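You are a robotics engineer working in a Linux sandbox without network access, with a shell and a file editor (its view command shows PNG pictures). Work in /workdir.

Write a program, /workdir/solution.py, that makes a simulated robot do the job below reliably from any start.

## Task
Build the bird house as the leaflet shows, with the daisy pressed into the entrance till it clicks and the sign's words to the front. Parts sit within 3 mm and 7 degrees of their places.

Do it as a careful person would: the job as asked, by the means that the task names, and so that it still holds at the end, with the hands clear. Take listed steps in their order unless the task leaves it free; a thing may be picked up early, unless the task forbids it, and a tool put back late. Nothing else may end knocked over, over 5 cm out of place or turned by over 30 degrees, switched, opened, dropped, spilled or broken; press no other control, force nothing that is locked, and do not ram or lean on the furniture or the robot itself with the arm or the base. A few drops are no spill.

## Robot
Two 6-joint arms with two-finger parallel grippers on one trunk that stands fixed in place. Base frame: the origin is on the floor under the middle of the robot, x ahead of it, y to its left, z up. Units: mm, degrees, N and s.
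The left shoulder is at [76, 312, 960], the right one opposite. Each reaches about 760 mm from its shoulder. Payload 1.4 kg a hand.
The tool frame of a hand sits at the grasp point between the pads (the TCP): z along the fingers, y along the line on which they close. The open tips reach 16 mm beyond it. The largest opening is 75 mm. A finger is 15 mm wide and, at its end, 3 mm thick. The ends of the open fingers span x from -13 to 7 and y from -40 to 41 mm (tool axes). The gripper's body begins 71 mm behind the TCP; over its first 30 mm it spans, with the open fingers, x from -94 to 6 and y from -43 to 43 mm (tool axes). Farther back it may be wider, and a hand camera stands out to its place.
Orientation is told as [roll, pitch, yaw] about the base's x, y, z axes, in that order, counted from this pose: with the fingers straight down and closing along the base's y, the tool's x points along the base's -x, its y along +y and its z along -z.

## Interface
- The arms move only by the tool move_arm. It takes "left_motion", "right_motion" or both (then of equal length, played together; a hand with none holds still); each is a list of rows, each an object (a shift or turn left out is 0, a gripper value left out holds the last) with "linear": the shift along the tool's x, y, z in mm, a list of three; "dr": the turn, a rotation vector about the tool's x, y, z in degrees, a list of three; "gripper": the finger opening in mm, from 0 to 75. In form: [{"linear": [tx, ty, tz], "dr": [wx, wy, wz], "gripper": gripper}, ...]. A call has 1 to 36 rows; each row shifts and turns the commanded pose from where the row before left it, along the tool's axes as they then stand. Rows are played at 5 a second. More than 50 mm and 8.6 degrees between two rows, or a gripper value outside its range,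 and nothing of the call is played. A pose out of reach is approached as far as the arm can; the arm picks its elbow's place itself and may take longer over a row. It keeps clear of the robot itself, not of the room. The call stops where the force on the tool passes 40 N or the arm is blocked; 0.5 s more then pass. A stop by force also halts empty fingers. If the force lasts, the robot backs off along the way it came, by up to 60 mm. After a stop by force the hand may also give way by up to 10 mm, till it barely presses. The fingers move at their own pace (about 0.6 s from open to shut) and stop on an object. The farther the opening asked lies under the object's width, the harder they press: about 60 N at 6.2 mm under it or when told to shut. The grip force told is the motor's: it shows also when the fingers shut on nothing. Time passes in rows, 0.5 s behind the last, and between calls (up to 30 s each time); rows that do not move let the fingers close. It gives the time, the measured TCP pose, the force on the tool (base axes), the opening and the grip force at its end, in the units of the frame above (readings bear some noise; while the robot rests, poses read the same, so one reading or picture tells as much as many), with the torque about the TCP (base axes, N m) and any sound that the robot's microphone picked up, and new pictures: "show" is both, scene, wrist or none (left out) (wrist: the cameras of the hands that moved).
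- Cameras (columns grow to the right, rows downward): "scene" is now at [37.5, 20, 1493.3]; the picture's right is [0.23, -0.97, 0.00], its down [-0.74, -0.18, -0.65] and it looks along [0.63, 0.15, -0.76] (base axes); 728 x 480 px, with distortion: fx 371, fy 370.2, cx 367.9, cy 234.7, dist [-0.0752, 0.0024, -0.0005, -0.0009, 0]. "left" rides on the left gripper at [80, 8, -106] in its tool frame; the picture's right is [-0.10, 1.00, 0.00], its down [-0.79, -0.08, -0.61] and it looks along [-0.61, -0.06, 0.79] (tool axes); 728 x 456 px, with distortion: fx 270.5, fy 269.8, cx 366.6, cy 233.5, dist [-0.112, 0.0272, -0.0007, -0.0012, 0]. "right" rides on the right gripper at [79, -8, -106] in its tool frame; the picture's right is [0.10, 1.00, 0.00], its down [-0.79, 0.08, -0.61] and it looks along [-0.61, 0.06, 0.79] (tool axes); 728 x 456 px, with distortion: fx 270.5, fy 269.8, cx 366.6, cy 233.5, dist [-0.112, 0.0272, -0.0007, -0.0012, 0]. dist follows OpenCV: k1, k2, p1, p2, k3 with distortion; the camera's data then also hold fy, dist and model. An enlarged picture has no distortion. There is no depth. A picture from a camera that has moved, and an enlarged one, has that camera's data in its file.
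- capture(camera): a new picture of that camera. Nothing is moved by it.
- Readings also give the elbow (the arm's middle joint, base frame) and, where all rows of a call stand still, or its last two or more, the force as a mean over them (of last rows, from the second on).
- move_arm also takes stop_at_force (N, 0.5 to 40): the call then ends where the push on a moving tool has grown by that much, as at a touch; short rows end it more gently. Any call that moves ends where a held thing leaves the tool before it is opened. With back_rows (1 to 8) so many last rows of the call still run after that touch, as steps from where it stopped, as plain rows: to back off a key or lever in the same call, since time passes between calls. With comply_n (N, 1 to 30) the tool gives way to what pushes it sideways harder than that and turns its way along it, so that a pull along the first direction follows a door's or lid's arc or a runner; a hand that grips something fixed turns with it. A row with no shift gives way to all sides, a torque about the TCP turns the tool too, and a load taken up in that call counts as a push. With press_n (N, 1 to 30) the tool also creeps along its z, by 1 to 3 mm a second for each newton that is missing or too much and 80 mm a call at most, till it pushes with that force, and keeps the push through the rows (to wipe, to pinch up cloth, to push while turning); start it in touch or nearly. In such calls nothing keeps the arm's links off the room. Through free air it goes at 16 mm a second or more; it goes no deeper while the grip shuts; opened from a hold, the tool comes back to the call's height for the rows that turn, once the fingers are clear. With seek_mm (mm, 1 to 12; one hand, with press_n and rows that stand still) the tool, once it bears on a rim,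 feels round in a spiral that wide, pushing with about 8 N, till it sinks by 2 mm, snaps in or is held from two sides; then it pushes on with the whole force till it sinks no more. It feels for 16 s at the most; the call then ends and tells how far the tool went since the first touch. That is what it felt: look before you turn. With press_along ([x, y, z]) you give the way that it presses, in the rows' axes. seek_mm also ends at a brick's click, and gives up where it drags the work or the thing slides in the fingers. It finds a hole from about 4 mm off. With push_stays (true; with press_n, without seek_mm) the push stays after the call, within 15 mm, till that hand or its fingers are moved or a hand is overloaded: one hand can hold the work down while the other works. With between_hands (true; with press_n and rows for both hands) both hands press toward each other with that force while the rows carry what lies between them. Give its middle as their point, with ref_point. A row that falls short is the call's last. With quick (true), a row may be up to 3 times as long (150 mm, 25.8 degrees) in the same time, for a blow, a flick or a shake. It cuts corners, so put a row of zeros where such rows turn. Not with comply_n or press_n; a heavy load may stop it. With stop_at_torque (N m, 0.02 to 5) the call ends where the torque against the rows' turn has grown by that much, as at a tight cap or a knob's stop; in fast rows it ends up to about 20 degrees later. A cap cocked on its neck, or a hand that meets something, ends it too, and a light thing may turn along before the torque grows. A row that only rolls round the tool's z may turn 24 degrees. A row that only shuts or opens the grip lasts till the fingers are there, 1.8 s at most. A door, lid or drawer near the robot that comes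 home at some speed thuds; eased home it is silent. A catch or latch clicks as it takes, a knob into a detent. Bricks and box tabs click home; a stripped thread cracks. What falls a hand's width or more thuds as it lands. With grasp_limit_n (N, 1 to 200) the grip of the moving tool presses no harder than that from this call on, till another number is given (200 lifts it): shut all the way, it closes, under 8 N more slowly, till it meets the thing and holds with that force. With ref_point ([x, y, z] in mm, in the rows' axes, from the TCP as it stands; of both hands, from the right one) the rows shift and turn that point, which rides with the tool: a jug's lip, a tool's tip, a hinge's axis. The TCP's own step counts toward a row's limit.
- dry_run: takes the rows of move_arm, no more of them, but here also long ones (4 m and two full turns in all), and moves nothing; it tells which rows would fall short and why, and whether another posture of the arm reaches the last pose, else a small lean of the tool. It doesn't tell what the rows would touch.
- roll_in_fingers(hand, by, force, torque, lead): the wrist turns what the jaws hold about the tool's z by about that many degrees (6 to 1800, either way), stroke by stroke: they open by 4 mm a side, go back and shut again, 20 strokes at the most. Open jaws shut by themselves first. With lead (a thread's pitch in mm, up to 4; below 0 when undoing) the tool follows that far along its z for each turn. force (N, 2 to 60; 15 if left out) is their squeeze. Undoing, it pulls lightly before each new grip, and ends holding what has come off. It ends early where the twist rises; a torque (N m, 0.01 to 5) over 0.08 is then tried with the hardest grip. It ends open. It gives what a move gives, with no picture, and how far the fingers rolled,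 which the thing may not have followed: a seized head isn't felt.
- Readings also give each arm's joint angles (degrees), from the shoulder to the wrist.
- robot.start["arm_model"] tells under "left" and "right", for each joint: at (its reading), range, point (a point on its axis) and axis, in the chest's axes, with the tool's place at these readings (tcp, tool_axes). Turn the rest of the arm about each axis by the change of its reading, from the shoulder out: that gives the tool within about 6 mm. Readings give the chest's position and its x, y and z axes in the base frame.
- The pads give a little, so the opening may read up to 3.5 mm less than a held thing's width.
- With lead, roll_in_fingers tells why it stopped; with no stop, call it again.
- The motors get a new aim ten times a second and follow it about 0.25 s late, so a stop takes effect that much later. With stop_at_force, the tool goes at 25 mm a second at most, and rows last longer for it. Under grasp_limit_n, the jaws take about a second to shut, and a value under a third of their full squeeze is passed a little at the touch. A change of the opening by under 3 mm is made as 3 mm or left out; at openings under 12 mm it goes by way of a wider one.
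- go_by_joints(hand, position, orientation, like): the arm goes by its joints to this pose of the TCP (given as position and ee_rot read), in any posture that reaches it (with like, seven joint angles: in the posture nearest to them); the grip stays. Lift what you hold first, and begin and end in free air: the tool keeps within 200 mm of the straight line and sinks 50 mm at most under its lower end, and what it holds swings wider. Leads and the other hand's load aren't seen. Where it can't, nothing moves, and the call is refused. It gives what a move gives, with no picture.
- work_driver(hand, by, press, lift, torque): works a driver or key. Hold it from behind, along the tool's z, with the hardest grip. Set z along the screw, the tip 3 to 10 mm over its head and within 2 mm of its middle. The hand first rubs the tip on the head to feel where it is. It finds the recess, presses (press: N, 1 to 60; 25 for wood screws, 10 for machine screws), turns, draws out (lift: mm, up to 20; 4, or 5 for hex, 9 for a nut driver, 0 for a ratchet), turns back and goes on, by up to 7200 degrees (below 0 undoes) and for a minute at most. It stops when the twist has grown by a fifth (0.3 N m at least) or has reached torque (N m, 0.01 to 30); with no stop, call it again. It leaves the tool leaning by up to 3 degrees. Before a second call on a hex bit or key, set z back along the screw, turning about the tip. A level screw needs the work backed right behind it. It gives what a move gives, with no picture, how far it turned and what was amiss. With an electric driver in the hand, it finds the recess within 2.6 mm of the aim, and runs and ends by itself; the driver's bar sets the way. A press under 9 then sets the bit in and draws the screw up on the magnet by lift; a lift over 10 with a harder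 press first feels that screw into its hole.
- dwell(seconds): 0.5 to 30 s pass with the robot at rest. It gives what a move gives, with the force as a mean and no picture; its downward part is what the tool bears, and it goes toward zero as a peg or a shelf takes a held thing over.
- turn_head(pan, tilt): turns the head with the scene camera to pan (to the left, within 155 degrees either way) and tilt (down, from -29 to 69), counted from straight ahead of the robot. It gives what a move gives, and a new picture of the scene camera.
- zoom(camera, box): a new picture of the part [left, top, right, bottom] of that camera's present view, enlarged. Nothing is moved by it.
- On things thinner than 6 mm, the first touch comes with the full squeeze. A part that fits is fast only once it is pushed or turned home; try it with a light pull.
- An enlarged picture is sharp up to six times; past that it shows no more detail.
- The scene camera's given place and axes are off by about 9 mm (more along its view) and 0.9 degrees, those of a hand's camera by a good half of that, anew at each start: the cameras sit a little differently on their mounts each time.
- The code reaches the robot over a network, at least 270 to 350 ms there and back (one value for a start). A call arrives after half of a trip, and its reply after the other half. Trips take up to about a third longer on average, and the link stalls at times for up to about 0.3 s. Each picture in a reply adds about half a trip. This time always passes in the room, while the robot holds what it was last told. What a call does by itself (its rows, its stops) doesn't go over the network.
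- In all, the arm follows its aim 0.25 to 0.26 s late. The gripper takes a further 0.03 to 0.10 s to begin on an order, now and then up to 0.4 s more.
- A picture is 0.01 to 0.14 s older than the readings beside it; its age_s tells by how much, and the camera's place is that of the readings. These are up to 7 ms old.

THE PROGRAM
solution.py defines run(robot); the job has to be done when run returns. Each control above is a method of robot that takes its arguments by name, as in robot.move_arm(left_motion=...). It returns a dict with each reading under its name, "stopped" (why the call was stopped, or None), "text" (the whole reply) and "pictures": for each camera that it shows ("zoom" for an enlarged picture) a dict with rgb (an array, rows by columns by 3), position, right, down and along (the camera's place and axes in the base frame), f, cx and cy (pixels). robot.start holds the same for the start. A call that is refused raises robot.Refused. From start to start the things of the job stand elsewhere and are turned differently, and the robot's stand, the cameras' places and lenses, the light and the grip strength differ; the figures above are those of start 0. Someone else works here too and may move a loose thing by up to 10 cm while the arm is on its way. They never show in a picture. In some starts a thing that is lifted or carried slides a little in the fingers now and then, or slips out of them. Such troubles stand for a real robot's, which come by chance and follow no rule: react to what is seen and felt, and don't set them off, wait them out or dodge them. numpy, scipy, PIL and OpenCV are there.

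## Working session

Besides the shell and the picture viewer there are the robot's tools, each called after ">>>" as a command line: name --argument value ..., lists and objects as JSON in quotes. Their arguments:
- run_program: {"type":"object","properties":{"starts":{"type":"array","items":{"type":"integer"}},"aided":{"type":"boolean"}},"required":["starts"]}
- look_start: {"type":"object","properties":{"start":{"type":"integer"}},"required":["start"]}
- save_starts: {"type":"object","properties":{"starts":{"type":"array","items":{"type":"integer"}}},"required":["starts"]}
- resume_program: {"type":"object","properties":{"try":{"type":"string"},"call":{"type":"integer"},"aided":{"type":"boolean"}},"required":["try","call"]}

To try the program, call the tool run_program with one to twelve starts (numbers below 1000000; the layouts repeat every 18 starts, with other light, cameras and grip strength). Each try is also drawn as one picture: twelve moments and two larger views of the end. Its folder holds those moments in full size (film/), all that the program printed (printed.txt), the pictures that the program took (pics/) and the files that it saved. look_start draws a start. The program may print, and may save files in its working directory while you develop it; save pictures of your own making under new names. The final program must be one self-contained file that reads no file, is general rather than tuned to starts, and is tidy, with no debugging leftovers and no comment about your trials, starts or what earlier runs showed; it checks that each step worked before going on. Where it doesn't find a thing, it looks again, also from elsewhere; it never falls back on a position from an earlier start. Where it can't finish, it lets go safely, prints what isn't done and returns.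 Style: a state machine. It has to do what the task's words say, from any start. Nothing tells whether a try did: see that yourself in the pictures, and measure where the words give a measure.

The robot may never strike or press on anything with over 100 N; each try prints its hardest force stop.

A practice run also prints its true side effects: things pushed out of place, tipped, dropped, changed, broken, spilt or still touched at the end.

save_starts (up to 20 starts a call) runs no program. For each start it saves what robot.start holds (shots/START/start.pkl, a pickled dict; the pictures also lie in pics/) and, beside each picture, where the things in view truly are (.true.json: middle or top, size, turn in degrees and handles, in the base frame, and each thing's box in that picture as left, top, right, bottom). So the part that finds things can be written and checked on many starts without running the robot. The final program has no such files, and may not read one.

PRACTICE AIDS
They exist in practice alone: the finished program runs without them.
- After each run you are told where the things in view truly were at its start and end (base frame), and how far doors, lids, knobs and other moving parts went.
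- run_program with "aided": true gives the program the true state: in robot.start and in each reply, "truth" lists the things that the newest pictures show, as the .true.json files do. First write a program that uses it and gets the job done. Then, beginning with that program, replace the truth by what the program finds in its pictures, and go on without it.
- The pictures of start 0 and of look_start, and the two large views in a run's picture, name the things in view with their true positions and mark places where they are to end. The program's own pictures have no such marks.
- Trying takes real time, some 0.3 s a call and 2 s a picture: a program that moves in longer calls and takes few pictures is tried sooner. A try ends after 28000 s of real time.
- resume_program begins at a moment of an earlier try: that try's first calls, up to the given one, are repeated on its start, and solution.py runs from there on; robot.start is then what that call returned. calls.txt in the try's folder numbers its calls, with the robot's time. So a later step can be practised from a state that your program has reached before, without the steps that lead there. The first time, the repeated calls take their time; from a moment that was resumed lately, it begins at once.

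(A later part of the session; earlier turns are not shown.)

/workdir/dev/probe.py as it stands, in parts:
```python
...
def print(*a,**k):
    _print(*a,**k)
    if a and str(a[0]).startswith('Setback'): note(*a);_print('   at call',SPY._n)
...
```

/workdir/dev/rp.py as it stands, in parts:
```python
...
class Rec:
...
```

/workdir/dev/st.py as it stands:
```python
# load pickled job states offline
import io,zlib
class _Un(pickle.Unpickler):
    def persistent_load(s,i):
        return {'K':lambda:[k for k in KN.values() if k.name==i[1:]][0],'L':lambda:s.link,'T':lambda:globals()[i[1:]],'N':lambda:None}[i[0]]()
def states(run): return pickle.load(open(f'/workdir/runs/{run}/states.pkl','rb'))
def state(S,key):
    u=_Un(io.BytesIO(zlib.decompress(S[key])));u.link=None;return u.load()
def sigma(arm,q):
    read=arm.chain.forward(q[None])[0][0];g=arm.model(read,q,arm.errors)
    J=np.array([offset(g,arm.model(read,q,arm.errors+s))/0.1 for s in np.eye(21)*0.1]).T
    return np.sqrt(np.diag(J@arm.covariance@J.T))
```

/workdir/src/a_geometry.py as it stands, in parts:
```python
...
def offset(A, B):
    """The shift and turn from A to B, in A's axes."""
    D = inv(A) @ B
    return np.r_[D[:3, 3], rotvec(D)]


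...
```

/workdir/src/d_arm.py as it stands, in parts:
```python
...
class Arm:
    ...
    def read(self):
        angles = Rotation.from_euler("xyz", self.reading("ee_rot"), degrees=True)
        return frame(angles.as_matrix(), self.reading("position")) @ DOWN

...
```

```bash
cd /workdir; cat src/b_vision.py; cat dev/drylib.py; cat dry.sh; cat dev/ed.py; cat dev/rp.py
```

```text
# ---------------------------------------------------------------- pictures and fitting shapes to them

# Turns the logarithms of red, green and blue into brightness and two colour contrasts, alike in any light.
TONES = np.float32([(1 / 3, 1 / 3, 1 / 3), (-2, 2, 0), (0.6, 0.6, -1.2)]).T


class View:
    """One picture with its camera."""

    def __init__(self, picture):
        self.rgb = np.asarray(picture["rgb"])
        self.height, self.width = self.rgb.shape[:2]
        axes = np.array([picture["right"], picture["down"], picture["along"]]).T
        self.pose = frame(Rotation.from_matrix(axes).as_matrix(), picture["position"])
        self.focal = np.array([picture["f"], picture.get("fy", picture["f"])])
        self.centre = np.array([picture["cx"], picture["cy"]])
        self.dist = np.array(picture.get("dist", [0.0] * 5), float)
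        self.layers = {}

    def pixels(self, points):
        """Where points, given in the camera's axes, show."""
        depth = np.maximum(points[..., 2], 1.0)
        x, y = (points[..., 0] / depth).clip(-2.5, 2.5), (points[..., 1] / depth).clip(-2.5, 2.5)
        k1, k2, p1, p2, k3 = self.dist
        r2 = x * x + y * y
        gain = 1 + r2 * (k1 + r2 * (k2 + r2 * k3))
        u = x * gain + 2 * p1 * x * y + p2 * (r2 + 2 * x * x)
        v = y * gain + 2 * p2 * x * y + p1 * (r2 + 2 * y * y)
        return np.stack([u, v], -1) * self.focal + self.centre

    def project(self, points):
        return self.pixels(apply(inv(self.pose), points))

    def rays(self, pixels):
        """The lines of sight through pixels, in the base frame."""
        p = (np.asarray(pixels, float).reshape(-1, 1, 2) - self.centre) / self.focal
        p = cv2.undistortPoints(p, np.eye(3), self.dist)[:, 0]
        return unit(np.c_[p, np.ones(len(p))]) @ self.pose[:3, :3].T

    def on_level(self, pixels, z):
        rays, eye = self.rays(pixels), self.pose[:3, 3]
        return eye + rays * ((z - eye[2]) / rays[:, 2])[:, None]

    def inside(self, pixels, margin=3):
        return ((pixels > margin) & (pixels < (self.width - 1 - margin, self.height - 1 - margin))).all(-1)

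    def soft(self, blur):
        if blur not in self.layers:
            self.layers[blur] = cv2.GaussianBlur(self.rgb.astype(np.float32), (0, 0), blur) + 25
        return self.layers[blur]

    def sample(self, image, pixels):
        shape = pixels.shape[:-1]
        flat = pixels.reshape(-1, 2).astype(np.float32)
        flat = np.pad(flat, ((0, -len(flat) % 512), (0, 0))).reshape(-1, 512, 2)
        values = cv2.remap(image, flat, None, cv2.INTER_LINEAR, borderMode=cv2.BORDER_REPLICATE)
        return values.reshape(-1, *image.shape[2:])[:int(np.prod(shape))].reshape(*shape, *image.shape[2:])


class Outline:
    """The edge points of a shape that a view shows, with the way in which they move in it."""

    def __init__(self, view, shape, pose, cover=(), only=None):
        self.view = view
        local = inv(view.pose) @ pose
        eye = inv(local)[:3, 3]
        sight = unit(eye - shape.points)
        facing = (shape.normals * sight[:, None]).sum(2)
        keep = (facing.max(1) > 0.02) & ~(shape.rounded & (facing.min(1) > 0))
        rim = np.cross(sight, shape.along)
        keep &= norm(rim) > 0.15
        seen = apply(local, shape.points)
        keep &= view.inside(view.pixels(seen)) & (seen[:, 2] > 20)
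        if only is not None:
            keep &= only(shape.points)
        index = np.flatnonzero(keep)
        lifted = shape.points[index] + 0.12 * shape.normals[index].sum(1) + 0.3 * sight[index]
        shown = ~shape.hides(np.eye(4), eye, lifted)
        lifted = apply(pose, lifted)
        for other, other_pose in cover:
            shown &= ~other.hides(other_pose, view.pose[:3, 3], lifted)
        index = index[shown]
        rim = unit(rim) * np.sign((rim * shape.normals.sum(1)).sum(1, keepdims=True))
        self.points = (shape.cores + shape.fillet * rim)[index]
        self.share, self.along = shape.share[index], shape.along[index]
        self.place(pose)

    def place(self, pose):
        local = inv(self.view.pose) @ pose
        self.pixels = self.view.pixels(apply(local, self.points))
        self.tangent = unit(self.view.pixels(apply(local, self.points + 0.2 * self.along)) - self.pixels)
        self.normal = self.tangent[:, ::-1] * (1, -1)
        self.local = local

    def moves(self, pose):
        """How far each point moves across its edge when the shape goes to another pose."""
        pixels = self.view.pixels(apply(inv(self.view.pose) @ pose, self.points))
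        return ((pixels - self.pixels) * self.normal).sum(1)

    def profile(self, reach, blur, step=1.0):
        """The strength of an edge at each distance across each point."""
        steps = np.arange(-round(reach / step) - 1, round(reach / step) + 2) * step
        across = self.pixels[:, None] + steps[:, None] * self.normal[:, None]
        image = self.view.soft(blur)
        rgb = sum(self.view.sample(image, across + k * blur * self.tangent[:, None]) for k in (-2, 0, 2)) / 3
        level = rgb.mean(1, keepdims=True) if reach < 16 else rgb[:, 1:-1]
        strength = norm((rgb[:, 2:] - rgb[:, :-2]) / level @ TONES) / (2 * step) * np.hypot(blur, 0.9) * 2.5
        return steps[1:-1], strength * self.view.inside(across[:, 1:-1], 1)

    def match(self, reach, blur):
        """For each point the distance to the likeliest edge, and how clear that edge is (0 to 1)."""
        step = max(0.5, blur / 2)
        steps, strength = self.profile(reach + step, blur, step)
        left, mid, right = strength[:, :-2], strength[:, 1:-1], strength[:, 2:]
        clear = mid ** 2 / (mid ** 2 + FAINT_EDGE ** 2)
        merit = ((mid >= left) & (mid > right)) * clear * mid ** 0.25 * np.exp(-(steps[1:-1] / reach) ** 2)
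        rows, best = np.arange(len(mid)), merit.argmax(1)
        left, mid, right = left[rows, best], mid[rows, best], right[rows, best]
        fine = (0.5 * (left - right) / np.minimum(left - 2 * mid + right, -1e-9)).clip(-1, 1)
        return steps[1:-1][best] + fine * step, clear[rows, best] * (merit[rows, best] > 0)


FAINT_EDGE = 0.07


class Fit:
    """Fits unknowns so that shapes meet the edges in pictures.

    Each item is (view, shape, a function from the unknowns to the shape's pose, what may cover it, which points
    count). The spread tells how far each unknown may lie from zero.
    """

    def __init__(self, items, spread):
        self.items = [tuple(item) + ((), None)[len(item) - 3:] for item in items]
        self.spread = np.array(spread, float)
        self.value = np.zeros(len(self.spread))
        self.support, self.shown, self.merit = 0.0, 0.0, -1.0

    def outlines(self):
        found = [(Outline(view, shape, pose(self.value), cover, only), pose)
                 for view, shape, pose, cover, only in self.items]
        return [(outline, pose) for outline, pose in found if len(outline.points)]

    def slopes(self, outlines):
        steps = np.diag(np.minimum(self.spread, 1.0) * 0.02)
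        return np.concatenate([np.array([outline.moves(pose(self.value + step)) / step.sum() for step in steps]).T
                               for outline, pose in outlines])

    def search(self, trials, blur):
        """Goes to that one of many changes of the unknowns at which most edges are met."""
        outlines = self.outlines()
        if not outlines:
            return self
        pick = slice(None, None, 1 + sum(len(o.points) for o, _ in outlines) // 500)
        moves = np.float32(self.slopes(outlines)[pick]) @ np.float32(trials).T / (blur / 2)
        reach = min(int(np.abs(moves).max()) + 1, 300)
        strength = np.concatenate([o.profile(reach * blur / 2, blur, blur / 2)[1] for o, _ in outlines])[pick]
        share = np.concatenate([o.share for o, _ in outlines])[pick]
        clear = strength / (strength + 3 * FAINT_EDGE)
        clear = (clear - cv2.blur(clear, (21, 1))) * share[:, None]
        columns = (moves + reach + 0.5).astype(int).clip(0, 2 * reach)
        merit = np.take_along_axis(clear, columns, 1).sum(0) / share.sum()
        merit -= 0.002 * (((self.value + trials) / self.spread) ** 2).sum(1)
        self.value, self.merit = self.value + trials[merit.argmax()], merit.max()
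        return self

    def refine(self, reaches=(8, 5, 3, 2, 2)):
        for reach in reaches:
            outlines = self.outlines()
            if not outlines:
                self.support, self.shown = 0.0, 0.0
                return self
            blur = 0.8 if reach < 4 else 1.4 if reach < 10 else 2.4
            gap, clear = np.concatenate([o.match(reach, blur) for o, _ in outlines], 1)
            share = np.concatenate([o.share for o, _ in outlines])
            slopes = self.slopes(outlines)
            change = np.zeros(len(self.value))
            for scale in reach * np.array([1.0, 0.6, 0.4, 0.3, 0.3]):
                rest = gap - slopes @ change
                weight = share * clear / (1 + (rest / scale) ** 2) ** 2 / (2 * scale) ** 2
                normal = slopes.T @ (slopes * weight[:, None]) + np.diag(self.spread ** -2)
                change = np.linalg.solve(normal, slopes.T @ (weight * gap) - self.value / self.spread ** 2)
            self.value = self.value + change
            met = share * clear * (np.abs(gap - slopes @ change) < 1.0)
            self.support, self.shown = met.sum() / max(share.sum(), 20), share.sum()
        return self


def grid(*axes):
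    """All combinations of values; each axis is (half its range, its step), or None for zero alone."""
    ranges = [[0.0] if axis is None else np.arange(-round(axis[0] / axis[1]), round(axis[0] / axis[1]) + 1) * axis[1]
              for axis in axes]
    return np.stack(np.meshgrid(*ranges, indexing="ij"), -1).reshape(-1, len(axes))


Sighting = collections.namedtuple("Sighting", "pose support shown")


def locate(views, shape, guesses, spread, span=None, cover=(), axes=None):
    """Fits a shape near a guessed pose, or near the best of several.

    It shifts and turns in the given axes, or else about its middle. The span is the grid that is searched in the
    first view; further views add detail.
    """
    def begin(guess):
        pivot = shift(apply(guess, shape.middle)) if axes is None else axes
        local = inv(pivot) @ guess
        fit = Fit([(views[0], shape, lambda v: pivot @ nudge(v) @ local, cover)], spread)
        return fit.search(trials, 2.0) if span else fit

    def finish(fit):
        fit.refine((10, 7, 5, 3, 2) if span else (5, 3, 2))
        fit.items = [(view, *fit.items[0][1:]) for view in views]
        fit.refine((5, 3, 2, 2) if len(views) > 1 else (2,))
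        return Sighting(fit.items[0][2](fit.value), fit.support, fit.shown)

    trials = grid(*span) if span else None
    fits = sorted(map(begin, np.reshape(guesses, (-1, 4, 4))), key=lambda fit: -fit.merit)
    return max(map(finish, fits[:4]), key=lambda seen: seen.support)


def better(likely, other, margin=0.1):
    """The likelier of two sightings, unless the other fits clearly better."""
    return other if other.support > likely.support + margin else likely


def across(view, pose, reach, step, swing, turn_step):
    """The span of shifts across the line of sight to a pose, and of turns about the upright."""
    along = np.abs(np.reshape(pose, (-1, 4, 4))[0, :3, 3] - view.pose[:3, 3]).argmax()
    return *[None if axis == along else (reach, step) for axis in range(3)], None, None, (swing, turn_step)


def locate_widely(view, shape, pose, doubt, cover):
    """Fits a plate or a board that may be 40 mm and 6 degrees from the pose, times the doubt."""
    spread = np.array((20, 20, 12, 4, 4, 5)) * doubt
    guesses = [shift(step * doubt) @ pose for step in grid((28, 28), (28, 28), (12, 12))]
    seen = locate([view], shape, guesses, spread, across(view, pose, *np.array((14, 2, 6, 2)) * doubt), cover)
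    if seen.support > 0.8:
        return seen
    guesses = [seen.pose @ nudge(step * doubt) for step in grid(None, None, (6, 6), (3, 3), (3, 3), None)]
    return better(seen, locate([view], shape, guesses, spread / 2, across(view, pose, 6, 1, 3, 1), cover), 0)
# kinematic dry run of the whole job: perfect arms, perfect vision
exec(open('/workdir/dev/off.py').read())
import types,traceback
class DryRobot:
    Refused=RuntimeError
    def __init__(s,i):
        s.start=start(i);s.state=dict(s.start);s.n=0;s.rows=0
        s.ch={h:Chain(s.start['arm_model'][h],np.array(s.start['chest position'])) for h in('left','right')}
        s.T={h:frame(Rotation.from_euler('xyz',s.start[h+'_ee_rot'],degrees=True).as_matrix(),s.start[h+'_position'])@DOWN for h in s.ch}
        s.width={'left':0,'right':0}
    def move_arm(s,**k):
        s.n+=1;s.state=dict(s.state,stopped=None,text='')
        for h in s.ch:
            rows=k.get(h+'_motion',[]);s.rows+=len(rows);assert len(rows)<=36
            for r in rows:
                assert norm(r['linear'])<50 and norm(r['dr'])<8.6,r
                s.T[h]=s.T[h]@nudge(np.r_[r['linear'],r['dr']])
                if 'gripper' in r: s.state[h+'_finger_gap']=max(r['gripper'],s.width[h]-1)
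            if rows:
                q,m=s.ch[h].solve(s.T[h]);assert m[0]<1 and s.ch[h].room(q)[0]>-1,('reach',m,q)
                s.state.update({h+'_position':s.T[h][:3,3].copy(),h+'_ee_rot':Rotation.from_matrix((s.T[h]@DOWN)[:3,:3]).as_euler('xyz',degrees=True),h+'_joint angles':np.insert(q[0],2,0)})
        return s.state
    def dwell(s,**k): return s.state
class SPY: _n=0
def locate(views,shape,g,*a,**k): return Sighting(np.reshape(g,(-1,4,4))[0],0.9,100)
def locate_widely(view,shape,g,*a): return Sighting(g.copy(),0.9,100)
Hand.view=lambda s,*a,**k:types.SimpleNamespace(pose=s.pose)
Hand.calibrate=lambda s:True
Scene.close_view=lambda s,*a,**k:None
Hand.push_home=Hand.press_home=lambda s,goal,*a:s.go(goal@inv(s.hold))
_g=Hand.grasp
def _grasp(s,part,grasp,way,*a,**k):
    s.link.robot.width[s.name]=grasp.width;OUT.append(f'{part.kind.name[:3]}:{s.name[0].upper()}{grasp.width:.0f}/{grasp.tilt}');return _g(s,part,grasp,way,*a,**k)
Hand.grasp=_grasp
_s=Hand.shove
def _shove(s,*a):
    _s(s,*a);OUT[-1]+=f'(turn>{s.scene.bases["plate"][0,3]:.0f},{s.scene.bases["plate"][1,3]:.0f},{yaw_of(s.scene.bases["plate"]):.0f})'
Hand.shove=_shove
_t=Hand.travel
def _travel(s,*a,**k):
    try: return _t(s,*a,**k)
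    except Trouble: OUT.append('NOWAY@'+traceback.extract_stack()[-2].name);raise
Hand.travel=_travel
def dry(i,edit=None):
    global OUT
    OUT=[];r=DryRobot(i);job=Job(r);sc=job.scene;P,BL,BR,parts=layout(i)
    if not any(k is A_BIRD for k,_ in parts): parts.append((A_BIRD,BR@shift(100,85,12)))
    if not any(k is A_ROOF for k,_ in parts): parts.append((A_ROOF,BR@shift(-45,80,66)))
    if not any(k is A_DAISY for k,_ in parts): parts.append((A_DAISY,BR@shift(-30,-30,9)))
    def survey():
        if not sc.bases:
            sc.bases.update(plate=P,left=BL,right=BR)
            for p in sc.parts: p.pose=parts.pop([k is p.kind for k,_ in parts].index(True))[1]
            if edit: edit(sc)
    sc.survey=survey;t=time.time()
    globals()['print']=lambda *a,**k:OUT.append(str(a[0])) if isinstance(a[0],str) and a[0].endswith('.') else None
    try: job.run(job.survey)
    except Exception: OUT.append(traceback.format_exc(limit=-3))
    del globals()['print']
    print(i,f'{time.time()-t:.0f}s calls={r.n} rows={r.rows} built={sum(p.step is not None for p in sc.parts)}',' '.join(OUT),flush=True)

OUT=[]
def setup(i,upto):
    r=DryRobot(i);job=Job(r);sc=job.scene;P,BL,BR,parts=layout(i)
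    if not any(k is A_BIRD for k,_ in parts): parts.append((A_BIRD,BR@shift(100,85,12)))
    if not any(k is A_ROOF for k,_ in parts): parts.append((A_ROOF,BR@shift(-45,80,66)))
    if not any(k is A_DAISY for k,_ in parts): parts.append((A_DAISY,BR@shift(-30,-30,9)))
    sc.bases.update(plate=standing(*P[:3,3],-90),left=BL,right=BR);sc.bases['plate']=sc.home()
    for n,p in enumerate(sc.parts):
        p.pose=parts.pop([k is p.kind for k,_ in parts].index(True))[1]
        if n<upto: p.step,p.seat=n,STEPS[n].slot
    sc.survey=lambda:None;job.unready=[]
    for h in job.hands: h.fly(h.parked)
    return job
def names(found):
    d={}
    for g,w in found.items(): d.setdefault((round(g.width),round(float(apply(g.hand,(0,0,0))[0]/4)) if g.width<10 else 0,round(yaw_of(g.hand@turn(Z*90))/90)%4),[]).append(g.tilt)
    return {k:sorted(v) for k,v in d.items()}
PATIENCE=9
cd /workdir; export OMP_NUM_THREADS=1
a=();b=();n=0;for i in "$@"; do if ((n++%2)); then a+=($i); else b+=($i); fi; done
python dev/dry.py ${a[@]} > /tmp/a0 2>&1 & python dev/dry.py ${b[@]} > /tmp/a1 2>&1; wait; cat /tmp/a0 /tmp/a1
def sub(f,a,b):
    f='/workdir/src/'+[x for x in __import__('os').listdir('/workdir/src') if x.startswith(f)][0]
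    s=open(f).read();assert s.count(a)==1,(f,a[:60],s.count(a));open(f,'w').write(s.replace(a,b))
# replay harness: job states with the recorded pictures and readings
exec(open('/workdir/dev/dv.py').read());exec(open('/workdir/dev/probe.py').read().split('_locate=')[0]);exec(open('/workdir/dev/st.py').read())
class Rec:
    def __init__(s,run):
        s.run=run;s.S,s.PL=states(run);s.lines={}
        s.notes={};n=0
        for l in open(f'/workdir/runs/{run}/spy.txt'):
            if l.startswith('#'): s.notes.setdefault(n,[]).append(l[1:].strip())
            else: n=int(l.split()[0]);s.lines[n]=l
        fs=sorted(glob.glob(f'/workdir/runs/{run}/pics/*.png'),key=lambda p:int(p.split('/')[-1].split('_')[0]));fs=[f for f in fs if '/000_' not in f]
        ns=[n for n,l in s.lines.items() if l.split()[1] in ('capture','zoom','turn_head')]
        s.files=dict(zip(ns,fs[len(fs)-len(ns):]));s.keys=list(s.S)
    def job(s,key,n=None):
        j=state(s.S,key);link=type('L',(),{})();link.latest={}
        for o in (j,j.scene,*j.hands): o.link=link
        s.at(j,key[0] if n is None else n);return j
    def at(s,j,n):
        for h in j.hands:
            ps=[p for p in s.PL if p[1]==h.name and p[0]<=n]
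            if not ps: continue
            p=ps[-1];gap=float(re.search(r'gap=([\d.]+)',s.lines[p[0]]).group(1))
            j.link.latest.update({f'{h.name}_position':p[3][:3,3],f'{h.name}_ee_rot':Rotation.from_matrix((p[3]@DOWN)[:3,:3]).as_euler('xyz',degrees=True),f'{h.name}_joint angles':np.insert(p[4],2,0),f'{h.name}_finger_gap':gap})
    def view(s,hand,n):
        v=load(s.files[n]);v.pose=hand.pose@hand.mount;v.call=n;return v
    def places(s):
        """(job, hand, views, call) of every look at a held part and its place"""
        for k,key in enumerate(s.keys):
            if key[1] in('carry','insert'):
                end=s.keys[k+1][0] if k+1<len(s.keys) else 10**6
                ns=[n for n in range(key[0]+1,min(end,max(s.lines))+1) if n in s.files and n+1 in s.files and n-1 not in s.files]
                if ns: j=s.job(key)
                for n in ns:
                    s.at(j,n);h=j.plan.arm
                    yield j,h,[s.view(h,n),s.view(h,n+1)],n+1
RUNS=['028_start21','028_start25','028_start4','028_start44','028_start6','029_start11','029_start12','029_start21','029_start25','029_start4','029_start5']
def inspections(R):
    """(job before the survey with its new bases, the house's view, call)"""
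    L=pickle.load(open(f'/workdir/runs/{R.run}/log.pkl','rb'))
    for k,key in enumerate(R.keys[:-1]):
        if key[1]=='survey' and R.keys[k+1][1]=='choose':
            j=R.job(key);after=state(R.S,R.keys[k+1])
            if not any(p.step is not None for p in j.scene.parts): continue
            j.scene.bases=after.scene.bases
            for p,q in zip(j.scene.parts,after.scene.parts):
                if p.step is None: p.pose,p.step,p.seat=q.pose,q.step,q.seat
            es=[e for e in L if key[0]<e[0]<=R.keys[k+1][0] and e[6] is not None]
            if es:
                v=load(R.files[es[0][2][0][0]]);v.pose=es[0][2][0][1];yield j,v,es[0][0]
```

```bash
cd /workdir; cat dev/ex40.py; ls runs | tail -20; tail -40 runs/030*/printed.txt | cut -c1-200; cat dev/t43.py; cat dev/dry.py
```

```text
def run(robot):
    link=Link(robot);arm=Arm(link,'left')
    def to(q,n=None,**k):
        q0=arm.q;q=np.array(q,float);n=n or int(np.abs(q-q0).max()/4)+1
        ok=arm.play(list(arm.chain.forward(np.linspace(q0,q,n+1)[1:])[0]),**k);arm.q=q
        return ok
    arm.q=arm.joints
    for q2,q3 in ((25,62),(45,30)):
      for q5,q6 in ((90,0),(71,-54),(71,0),(71,54),(50,0),(50,-100),(110,54),(110,-54),(90,-60)):
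        to((15,q2,q3,68,q5,q6))
        out=[]
        for q4 in (78,86):
            ok=to((15,q2,q3,q4,q5,q6));out.append((ok,arm.joints.round(1).tolist(),arm.reading('ft_torque')))
        print(q2,q3,q5,q6,out)
        if (q5,q6)==(71,-54): link.call('turn_head',pan=15,tilt=38)
024_start3
025_start1
025_start3
025_start7
025_start8
026_start8
027_start8
028_start11
028_start21
028_start25
028_start4
028_start44
028_start6
029_start11
029_start12
029_start21
029_start25
029_start4
029_start5
030_start12
25 62 90 0 [(True, [15.1, 25.1, 61.4, 78.6, 90.1, 0.0], [-0.04, -0.03, 0.0]), (True, [15.2, 25.0, 61.8, 85.4, 90.3, 0.1], [-0.05, -0.06, -0.01])]
25 62 71 -54 [(True, [15.1, 25.1, 62.1, 77.6, 71.1, -53.9], [0.0, -0.04, -0.03]), (True, [14.9, 25.1, 61.7, 85.6, 71.1, -54.1], [0.02, -0.02, 0.01])]
25 62 71 0 [(True, [15.1, 25.0, 62.0, 77.9, 71.1, 0.0], [0.01, -0.05, -0.04]), (True, [14.9, 25.3, 61.1, 85.7, 71.0, 0.1], [0.0, -0.11, 0.03])]
25 62 71 54 [(True, [14.8, 24.9, 62.2, 78.0, 71.1, 54.0], [0.02, 0.01, 0.0]), (True, [14.8, 25.1, 61.9, 85.6, 71.1, 53.9], [0.01, -0.03, -0.04])]
25 62 50 0 [(True, [15.0, 24.7, 62.1, 78.0, 50.3, 0.3], [0.0, 0.06, -0.01]), (True, [15.0, 24.8, 62.2, 85.7, 50.1, 0.2], [0.06, -0.05, 0.01])]
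25 62 50 -100 [(True, [15.2, 24.8, 62.2, 77.6, 50.2, -99.5], [-0.03, 0.0, -0.03]), (True, [15.1, 24.9, 62.1, 85.7, 50.1, -99.7], [0.03, -0.02, 0.02])]
25 62 110 54 [(True, [15.0, 25.2, 62.2, 78.1, 110.1, 54.2], [0.0, -0.02, -0.01]), (True, [14.9, 25.0, 61.7, 85.3, 110.0, 54.1], [-0.03, -0.08, 0.01])]
25 62 110 -54 [(True, [15.1, 25.3, 61.1, 78.4, 110.1, -53.8], [0.03, -0.03, 0.04]), (True, [15.2, 25.4, 61.1, 85.3, 110.2, -53.6], [-0.09, -0.16, 0.02])]
25 62 90 -60 [(True, [15.3, 25.0, 61.9, 78.2, 90.3, -59.6], [-0.05, -0.04, -0.04]), (True, [15.2, 24.8, 62.0, 85.5, 90.1, -59.7], [-0.02, -0.11, 0.02])]
45 30 90 0 [(True, [15.2, 45.6, 28.6, 78.8, 90.1, 0.2], [-0.03, -0.06, -0.07]), (True, [15.3, 45.1, 29.5, 80.4, 90.1, 0.1], [-0.13, -0.45, 0.04])]
45 30 71 -54 [(True, [15.0, 45.6, 28.8, 78.5, 71.0, -53.8], [0.03, 0.04, 0.0]), (True, [15.1, 45.7, 27.8, 79.9, 71.2, -53.9], [-0.18, -0.64, 0.03])]
45 30 71 0 [(True, [15.2, 45.3, 29.1, 78.4, 71.1, 0.1], [-0.03, -0.06, 0.0]), (True, [15.2, 45.3, 29.1, 80.5, 71.1, 0.2], [-0.13, -0.49, -0.01])]
45 30 71 54 [(True, [15.3, 45.2, 28.8, 78.6, 71.3, 54.4], [-0.02, -0.06, -0.05]), (True, [15.1, 46.1, 28.1, 80.6, 71.1, 54.3], [-0.13, -0.5, 0.02])]
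45 30 50 0 [(True, [15.1, 45.1, 29.6, 78.1, 50.2, 0.4], [0.0, 0.05, -0.05]), (True, [15.2, 45.1, 29.4, 80.8, 50.2, 0.3], [-0.07, -0.46, 0.02])]
45 30 50 -100 [(True, [15.2, 45.3, 29.0, 78.4, 50.2, -99.6], [0.05, 0.04, -0.01]), (True, [15.2, 43.3, 33.2, 81.8, 50.1, -99.4], [-0.05, -0.24, -0.02])]
45 30 110 54 [(True, [15.0, 44.3, 31.4, 77.6, 110.0, 54.2], [0.02, -0.06, 0.01]), (True, [15.2, 44.7, 30.3, 80.3, 110.1, 54.5], [-0.11, -0.53, -0.03])]
45 30 110 -54 [(True, [15.1, 46.1, 27.2, 78.6, 109.9, -53.8], [0.01, -0.15, 0.07]), (True, [15.3, 44.8, 30.6, 80.5, 110.1, -53.8], [-0.1, -0.35, -0.04])]
45 30 90 -60 [(True, [15.4, 45.6, 28.7, 78.5, 90.3, -59.4], [-0.06, 0.03, 0.01]), (True, [15.3, 44.5, 30.7, 80.7, 90.2, -59.6], [-0.14, -0.42, -0.06])]
cpu 1.200340596 calls 58 t 138.9
exec(open('/workdir/dev/rp.py').read())
for run in sys.argv[1:]:
    R=Rec(run);print('==',run)
    for j,view,n in inspections(R):
        sc=j.scene
        for part in (p for p in sc.standing() if p.step in (12,13) or p.step in(6,7) and sc.built(11) and not sc.built(12)):
            slot=nearest_twin(part.kind,STEPS[part.step].slot,part.seat);P=sc.bases['plate'];pose=P@slot;cover=sc.cover(part)
            out=f'{n} {part.kind.name[:5]} hand {(part.seat-slot)[:3,3].round(1)}'
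            if part.step<12:
                b=locate([view], part.kind.shape, pose, (1,1,.3,3,1,1), (None,None,None,(4,0.25),None,None), cover, pose)
                out+=f' {b.support:.2f} tip {(apply(inv(P)@b.pose,(0,0,154))-apply(slot,(0,0,154))).round(1)}'
            else:
              for dz in (0.3,3):
                b=locate([view], part.kind.shape, pose, (4,4,dz,1,1.5,3), ((6,.5),(10,.5),None,None,None,None), cover, P@STEPS[part.step].slot)
                out+=f' | {b.support:.2f} {(inv(P)@b.pose-slot)[:3,3].round(1)} {offset(pose,b.pose)[3:].round(1)}'
            print(out,flush=True)
exec(open('/workdir/dev/drylib.py').read())
for i in sys.argv[1:]: dry(int(i))
```

```bash
cd /workdir; grep -n -i "stopped\|blocked" runs/02[89]*/spy.txt | cut -c1-330 | head -20; cat sp.sh; cat dev/spy.py
```

```text
runs/028_start11/spy.txt:2:1 move_arm {'left_motion': 10} t=2.7 p=[190.1, 520.3, 1020.2] r=[0.2, -0.2, 54.7] f=[0.2, -2.0, -2.3] gap=74.9 g=0.1 stopped=None {}
runs/028_start11/spy.txt:3:2 move_arm {'right_motion': 10} t=5.7 p=[189.6, -519.8, 1019.9] r=[0.1, 0.2, -54.7] f=[2.1, -2.6, 1.4] gap=74.9 g=0.1 stopped=None {}
runs/028_start11/spy.txt:4:3 turn_head {'pan': 0, 'tilt': 52} t=7.1 p=[189.5, -520.0, 1019.8] r=[0.1, 0.2, -54.8] f=[0.7, -1.7, 1.1] gap=74.9 g=0.1 stopped=None {}
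runs/028_start11/spy.txt:25:23 move_arm {'left_motion': 36} t=31.6 p=[449.3, 127.6, 961.6] r=[0.1, -10.8, -24.4] f=[3.2, -1.0, 0.7] gap=74.9 g=0.0 stopped=None {}
runs/028_start11/spy.txt:26:24 move_arm {'left_motion': 4} t=33.3 p=[430.9, 58.7, 951.1] r=[-0.1, -11.9, -33.1] f=[-2.7, 2.2, -2.3] gap=74.9 g=0.1 stopped=None {}
runs/028_start11/spy.txt:27:25 move_arm {'left_motion': 1} t=34.8 p=[431.7, 58.5, 951.6] r=[-0.1, -12.0, -33.0] f=[0.0, -0.2, -0.4] gap=20.3 g=0.0 stopped=None {}
runs/028_start11/spy.txt:29:27 move_arm {'left_motion': 1} t=36.6 p=[431.7, 58.2, 950.7] r=[-0.1, -12.1, -33.0] f=[-1.4, 1.0, 0.2] gap=74.9 g=0.0 stopped=None {}
runs/028_start11/spy.txt:32:30 move_arm {'left_motion': 6} t=40.3 p=[444.4, 92.5, 928.7] r=[0.3, -8.3, -68.0] f=[1.6, -1.1, 0.4] gap=74.9 g=0.1 stopped=None {}
runs/028_start11/spy.txt:33:31 move_arm {'left_motion': 1} t=41.7 p=[443.9, 92.8, 928.2] r=[0.0, -8.2, -68.0] f=[-0.7, 1.0, 0.2] gap=20.6 g=0.1 stopped=None {}
runs/028_start11/spy.txt:35:33 move_arm {'left_motion': 1} t=43.5 p=[443.7, 92.7, 925.7] r=[0.1, -8.2, -68.0] f=[0.0, -0.9, -1.1] gap=74.9 g=0.1 stopped=None {}
runs/028_start11/spy.txt:38:36 move_arm {'left_motion': 12} t=48.4 p=[411.7, 10.6, 913.9] r=[0.1, -17.7, 1.8] f=[-3.7, 2.5, -1.5] gap=74.9 g=0.0 stopped=None {}
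runs/028_start11/spy.txt:39:37 move_arm {'left_motion': 1} t=49.9 p=[411.6, 10.4, 916.1] r=[0.2, -17.7, 1.8] f=[-0.7, -0.1, -1.0] gap=19.6 g=0.1 stopped=None {}
runs/028_start11/spy.txt:41:39 move_arm {'left_motion': 1} t=51.9 p=[411.5, 10.3, 916.3] r=[0.2, -17.7, 1.8] f=[-1.0, 1.0, -0.5] gap=74.9 g=0.0 stopped=None {}
runs/028_start11/spy.txt:44:42 move_arm {'left_motion': 9} t=56.1 p=[431.4, 57.1, 934.1] r=[0.0, -34.6, -33.1] f=[-3.7, 2.2, -0.9] gap=74.9 g=0.1 stopped=None {}
runs/028_start11/spy.txt:45:43 move_arm {'left_motion': 1} t=57.7 p=[431.2, 57.6, 934.4] r=[-0.4, -34.8, -32.9] f=[0.2, 0.1, 0.3] gap=20.3 g=0.0 stopped=None {}
runs/028_start11/spy.txt:47:45 move_arm {'left_motion': 1} t=59.7 p=[430.9, 57.7, 934.7] r=[-0.2, -34.7, -33.1] f=[-0.2, -1.1, 0.3] gap=74.9 g=0.1 stopped=None {}
runs/028_start11/spy.txt:50:48 move_arm {'left_motion': 13} t=64.9 p=[448.0, 70.8, 967.6] r=[0.0, -15.0, -48.3] f=[3.9, -2.5, 1.6] gap=74.9 g=0.0 stopped=None {}
runs/028_start11/spy.txt:51:49 move_arm {'left_motion': 1} t=66.2 p=[448.0, 71.0, 966.1] r=[0.1, -15.0, -48.3] f=[4.0, -2.7, 2.0] gap=19.9 g=0.0 stopped=None {}
runs/028_start11/spy.txt:53:51 move_arm {'left_motion': 1} t=68.2 p=[448.8, 71.7, 966.0] r=[0.1, -15.0, -48.3] f=[0.3, -0.6, -0.7] gap=74.9 g=0.1 stopped=None {}
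runs/028_start11/spy.txt:56:54 move_arm {'left_motion': 6} t=71.8 p=[432.6, 13.3, 953.1] r=[-0.1, -24.6, -13.1] f=[-1.7, 0.2, -0.3] gap=74.9 g=0.0 stopped=None {}
#!/bin/bash
# sp.sh run from to : short spy log
awk -v a=${2:-0} -v b=${3:-99999} '$1!="#"{n=$1} n>=a && n<=b' runs/$1/spy.txt | grep -v -E "^[0-9]+ (capture|zoom)" | sed 's/stopped=None {}//; s/move_arm//; s/_motion//; s/ g=[0-9.]*//; s/[{}'"'"']//g; s/, / /g; s/  */ /g' | cut -c1-${4:-200}


import pickle, time, sys, traceback
np.set_printoptions(precision=2,suppress=True,linewidth=170)
LOG=[]
class Spy:
    def __init__(s,robot):
        s._r=robot;s.start=robot.start;s.Refused=robot.Refused;s._n=globals().get('CALL0',0);s._f=open('spy.txt','w');s.truth=robot.start.get('truth');s._t=0
    def __getattr__(s,name):
        def f(**k):
            r=getattr(s._r,name)(**k);s._n+=1
            if r.get('truth'): s.truth=r['truth']
            h='left' if 'left_motion' in k or k.get('camera')=='left' or k.get('hand')=='left' else 'right'
            extra=[l for l in r['text'].split('\n') if not l.startswith(('time_s','left','right','chest','head pan'))]
            line=f"{s._n} {name} "+str({a:(len(b) if 'motion' in a else b) for a,b in k.items()})
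            if 'left_position' in r:
                s._t=r['time_s']
                line+=f" t={r['time_s']} p={r[h+'_position']} r={r[h+'_ee_rot']} f={r[h+'_force']} gap={r[h+'_finger_gap']} g={r[h+'_grip_force']}"
                odd=[a for a in r if not a.startswith(('time_s','left','right','chest','head pan','text','pictures','truth','stopped'))]
                line+=f" stopped={r['stopped']} "+str({a:r[a] for a in odd})+' | '.join(extra)[:300]
            if 'reach' in r['text']: line+=' TEXT '+' | '.join(l for l in r['text'].split('\n') if 'reach' in l)[:600]
            s._f.write(line+'\n');s._f.flush()
            return r
        return f
_run=run
def run(robot):
    global SPY
    SPY=Spy(robot)
    try: _run(SPY)
    except Exception: traceback.print_exc(file=sys.stdout)
    pickle.dump(LOG,open('log.pkl','wb'));pickle.dump((STATES,PLAYS),open('states.pkl','wb'))
    print('cpu',time.process_time(),'calls',SPY._n,'t',SPY._t)
```

```bash
cd /workdir; grep -n "stopped=" runs/02[5-9]*/spy.txt | grep -v "stopped=None" | cut -c1-420 | head -20; grep -n "heard" runs/02[5-9]*/spy.txt | cut -c1-60,200-400 | head -30
```

```text
runs/029_start25/spy.txt:715:527 move_arm {'right_motion': 6, 'left_motion': 6} t=1034.1 p=[423.7, -24.0, 889.9] r=[-0.3, -69.2, -89.5] f=[2.6, 0.1, 0.1] gap=3.1 g=52.6 stopped=stopped in row 6 (left hand): the arm was blocked; the commanded pose is now the measured one {'heard': 'snap', 'stops so far': 1}heard: snap | stops so far: 1 | stopped in row 6 (left hand): the arm was blocked; the commanded pose is now the 
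runs/029_start4/spy.txt:723:540 move_arm {'right_motion': 6} t=1037.7 p=[312.3, -281.8, 821.0] r=[6.4, 17.4, 0.8] f=[0.3, -0.5, 1.1] gap=74.9 g=0.0 stopped=stopped in row 6 (right hand): the force on the tool passed its limit at 41 N (the readings are from after the stop); the commanded pose is now the measured one {'stops so far': '1, the hardest at 41 N'}stops so far: 1, the hardest at 41 N | stopped in row 6 (righ
runs/025_start1/spy.txt:599:458 move_arm {'right_motion': 6,ard: snap
runs/028_start21/spy.txt:826:617 move_arm {'right_motion': 6}heard: snap
runs/028_start44/spy.txt:712:528 move_arm {'right_motion': 6heard: snap
runs/028_start6/spy.txt:628:470 move_arm {'right_motion': 6,heard: snap
runs/029_start12/spy.txt:784:588 move_arm {'right_motion': 6'}heard: snap
runs/029_start25/spy.txt:715:527 move_arm {'right_motion': 6 hand): the arm was blocked; the commanded pose is now the measured one {'heard': 'snap', 'stops so far': 1}heard: snap | stops so far: 1 | stopped in row 6 (left hand): the arm was blocked; the comman
runs/029_start25/spy.txt:948:714 move_arm {'right_motion': 1r': 1}heard: thud, thud | stops so far: 1
runs/029_start4/spy.txt:644:482 move_arm {'right_motion': 6,heard: snap
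runs/029_start5/spy.txt:613:459 move_arm {'right_motion': 6,eard: snap
```

```bash
cd /workdir; ./sp.sh 029_start25 510 545 330; echo; ./sp.sh 029_start4 530 545 330; python - <<'E'
exec(open('/workdir/dev/rp.py').read())
for run,n in (('029_start25',527),('029_start12',588),('029_start5',459),('028_start44',528),('028_start21',617)):
    R=Rec(run)
    print(run,[l for k,l in R.lines.items() if k==n][0][:50], len([k for k,l in R.lines.items() if "'right_motion': 6, 'left" in l or "'left_motion': 6, 'right" in l]))
    for p in R.PL:
        if n-1<=p[0]<=n+5: print('  ',p[0],p[1],offset(p[3],p[2]).round(1),p[5])
E
```

```text
510 right: 6 t=1000.6 p=[348.2 -12.2 865.4] r=[59.3 -58.8 -52.7] f=[-0.1 0.7 0.9] gap=26.9 
511 right: 4 t=1002.4 p=[358.3 -12.9 865.7] r=[59.6 -58.5 -53.1] f=[-0.9 -1.7 -0.5] gap=26.9 
# mouth [[1.9 -0.3 11.3]] rot [ 0.2 -0.7 -0.8] lag [ 0.3 -0.3 0.9]
514 right: 2 t=1008.0 p=[357.1 -14.3 862.9] r=[57.7 -58.8 -52.1] f=[-1.5 -1.4 -2.4] gap=26.9 
515 right: 4 t=1009.7 p=[365.8 -14.5 863.6] r=[57.8 -58.9 -52.1] f=[-0.1 -1.0 -0.6] gap=26.9 
# mouth [[-0.9 0.1 3.7]] rot [0.1 0. 0.1] lag [-0.2 0.5 1.3]
518 right: 4 t=1015.5 p=[372.8 -15.0 864.2] r=[57.8 -58.9 -52.1] f=[-1.4 0.4 0.3] gap=26.9 
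# lead -2.6 -> [-0.8 -0.4 -3.1 0.2 0.1 0.1]
519 right: 2 t=1016.8 p=[375.6 -14.3 865.1] r=[58.1 -58.8 -52.3] f=[-2.0 -0.3 2.7] gap=26.9 
# lead -5.5 -> [ 0.4 -0.4 -5.9 0.2 0. -0.1]
520 right: 6 left_motion: 6 t=1018.9 p=[422.1 -21.1 887.6] r=[-1.4 -67.4 -88.1] f=[-1.8 0.8 14.0] gap=3.1 
521 right: 6 left_motion: 6 t=1021.0 p=[421.5 -21.3 886.8] r=[-2.5 -67.5 -87.4] f=[0.5 1.1 13.6] gap=3.1 
522 right: 6 left_motion: 6 t=1023.0 p=[421.1 -21.6 886.6] r=[-2.6 -67.7 -87.3] f=[2.3 0.6 13.1] gap=3.1 
523 right: 6 left_motion: 6 t=1025.2 p=[420.5 -22.4 886.8] r=[-3.1 -67.9 -87.0] f=[4.4 1.3 13.3] gap=3.1 
524 right: 6 left_motion: 6 t=1027.3 p=[419.1 -22.1 886.4] r=[-3.4 -68.1 -86.9] f=[6.2 1.1 14.1] gap=3.1 
525 right: 6 left_motion: 6 t=1029.4 p=[417.5 -21.8 885.2] r=[-4.0 -68.1 -86.4] f=[8.0 0.1 13.6] gap=3.1 
526 right: 6 left_motion: 6 t=1031.4 p=[416.5 -22.3 885.0] r=[-4.3 -68.2 -86.2] f=[9.8 1.0 13.6] gap=3.1 
527 right: 6 left_motion: 6 t=1034.1 p=[423.7 -24.0 889.9] r=[-0.3 -69.2 -89.5] f=[2.6 0.1 0.1] gap=3.1 stopped=stopped in row 6 (left hand): the arm was blocked; the commanded pose is now the measured one heard: snap stops so far: 1heard: snap | stops so far: 1 | stopped in row 6 (left hand): the arm was blocked; the commanded 
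528 left: 4 t=1035.9 p=[422.5 -23.3 890.3] r=[-0.1 -69.4 -89.6] f=[4.8 -0.3 2.8] gap=3.1 stopped=None stops so far: 1stops so far: 1
# release daisy 8 R30/-20
529 right: 1 t=1037.2 p=[381.1 -16.5 863.3] r=[56.2 -60.0 -51.7] f=[-0.8 0.6 -0.1] gap=37.8 stopped=None stops so far: 1stops so far: 1
530 right: 8 t=1039.7 p=[342.4 -21.9 876.9] r=[56.7 -60.2 -52.7] f=[2.1 2.4 -2.0] gap=37.8 stopped=None stops so far: 1stops so far: 1
531 left: 1 t=1040.9 p=[416.7 -24.1 887.3] r=[-2.7 -68.7 -87.8] f=[0.5 0.8 1.6] gap=12.2 stopped=None stops so far: 1stops so far: 1
532 left: 8 t=1043.4 p=[404.6 16.5 894.8] r=[-7.6 -67.5 -84.3] f=[0.0 -0.3 -0.4] gap=12.2 stopped=None stops so far: 1stops so far: 1
# check daisy 8 R30/-20
# seat False
535 right: 4 t=1046.7 p=[343.3 -26.2 911.5] r=[56.9 -60.5 -53.4] f=[-0.5 0.4 -0.8] gap=37.8 stopped=None stops so far: 1stops so far: 1
# seat False
# Setback: the daisy is not to be seen in its place.
# recover daisy 8 R30/-20
# survey daisy 8 R30/-20
538 left: 35 t=1060.5 p=[197.4 527.8 1017.3] r=[-0.1 -4.4 54.5] f=[0.3 1.5 -0.3] gap=12.2 stopped=None stops so far: 1stops so far: 1
539 right: 36 t=1069.0 p=[378.4 -430.0 952.0] r=[-10.2 -31.6 -31.8] f=[0.2 0.5 -0.3] gap=37.8 stopped=None stops so far: 1stops so far: 1
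540 right: 19 t=1073.6 p=[189.3 -525.3 1017.7] r=[0.2 -5.2 -56.0] f=[1.0 -0.3 -0.7] gap=37.8 stopped=None stops so far: 1stops so far: 1
541 turn_head pan: 0 tilt: 52 t=1075.0 p=[189.1 -525.5 1018.0] r=[0.1 -5.2 -56.0] f=[0.7 0.6 -0.1] gap=37.8 stopped=None stops so far: 1stops so far: 1

530 right: 36 t=1012.0 p=[388.5 -394.6 1012.9] r=[2.0 -11.7 -0.2] f=[0.1 0.3 -0.6] gap=13.9 
531 right: 18 t=1016.4 p=[195.5 -525.9 1019.1] r=[0.0 -5.3 -54.5] f=[0.2 -1.9 1.1] gap=13.9 
532 turn_head pan: 0 tilt: 52 t=1017.8 p=[195.6 -525.9 1019.1] r=[0.0 -5.3 -54.5] f=[0.9 -1.5 0.8] gap=13.9 
# choose sign None
# pick fence 10 R64/-25
535 right: 26 t=1030.0 p=[315.7 -289.1 832.9] r=[1.5 20.7 -0.3] f=[-3.8 -0.7 0.4] gap=74.9 
538 right: 6 t=1033.5 p=[315.8 -288.3 824.2] r=[2.6 18.0 -0.1] f=[2.4 -3.0 11.4] gap=74.9 
539 right: 6 t=1035.6 p=[313.4 -285.4 815.8] r=[3.9 17.1 0.1] f=[-1.3 -7.2 25.9] gap=74.6 
540 right: 6 t=1037.7 p=[312.3 -281.8 821.0] r=[6.4 17.4 0.8] f=[0.3 -0.5 1.1] gap=74.9 stopped=stopped in row 6 (right hand): the force on the tool passed its limit at 41 N (the readings are from after the stop); the commanded pose is now the measured one stops so far: 1 the hardest at 41 Nstops so far: 1 the hardest at 41 N | 
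541 right: 6 t=1039.8 p=[295.5 -291.5 783.5] r=[-0.7 21.5 -0.8] f=[-0.7 -0.2 0.1] gap=74.9 stopped=None stops so far: 1 the hardest at 41 Nstops so far: 1 the hardest at 41 N
542 right: 3 t=1041.2 p=[293.4 -287.9 790.2] r=[0.4 22.1 -0.3] f=[0.8 0.5 -0.7] gap=74.9 stopped=None stops so far: 1 the hardest at 41 Nstops so far: 1 the hardest at 41 N
543 right: 1 t=1042.3 p=[293.1 -288.2 791.0] r=[0.9 22.0 0.1] f=[2.6 -0.2 -1.4] gap=74.9 stopped=None stops so far: 1 the hardest at 41 Nstops so far: 1 the hardest at 41 N
544 right: 1 t=1043.4 p=[292.0 -287.5 792.5] r=[1.1 22.2 0.2] f=[0.8 -0.7 -0.1] gap=74.9 stopped=None stops so far: 1 the hardest at 41 Nstops so far: 1 the hardest at 41 N
545 right: 1 t=1045.2 p=[292.3 -287.6 794.4] r=[1.5 22.2 0.4] f=[-0.8 0.7 0.1] gap=63.0 stopped=None stops so far: 1 the hardest at 41 Nstops so far: 1 the hardest at 41 N
029_start25 527 move_arm {'right_motion': 6, 'left_motion': 6} 8
   528 left [ 1.4 -4.5  3.2  0.8  0.  -0.2] [ 4.8 -0.3  2.8]
   529 right [-0.7  1.2  0.3 -0.2 -0.   0.6] [-0.8  0.6 -0.1]
   530 right [ 2.1  2.9 -2.7 -0.3  0.9  0.1] [ 2.1  2.4 -2. ]
   531 left [-1.2  1.3  1.3 -0.2 -0.6  0.4] [0.5 0.8 1.6]
   532 left [-5.8  5.6 -2.3 -0.7 -1.2  1.1] [ 0.  -0.3 -0.4]
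029_start12 588 move_arm {'right_motion': 6, 'left_motion': 6} 11
   592 left [ 1.1 -0.2 -0.1 -0.3  0.2 -0.2] [-0.4  0.   0.1]
   593 right [ 0.2 -0.9  1.1  0.  -0.3  0.2] [ 0.8 -0.7 -0.8]
029_start5 459 move_arm {'right_motion': 6, 'left_motion': 6} 10
   463 left [ 2.2 -0.6  0.8 -0.8  0.2  0.5] [-0.9 -0.7 -0.1]
   464 right [-0.4 -1.7  1.4  0.2  0.   0. ] [0.5 0.5 0. ]
028_start44 528 move_arm {'right_motion': 6, 'left_motion': 6} 11
   532 left [ 5.9 -1.9  3.4 -0.2  0.6 -0.2] [-4.3  0.6 -0.1]
   533 right [-0.3  0.2  0.5  0.3  0.  -0. ] [ 0.6  0.7 -0.2]
028_start21 617 move_arm {'right_motion': 6, 'left_motion': 6} 10
   621 left [2.6 2.9 0.5 0.  0.3 0.1] [-1.7  1.2  3.5]
   622 right [-1.3  1.6 -1.7 -0.3  0.1  0.3] [-0.4 -0.9  0.1]
```

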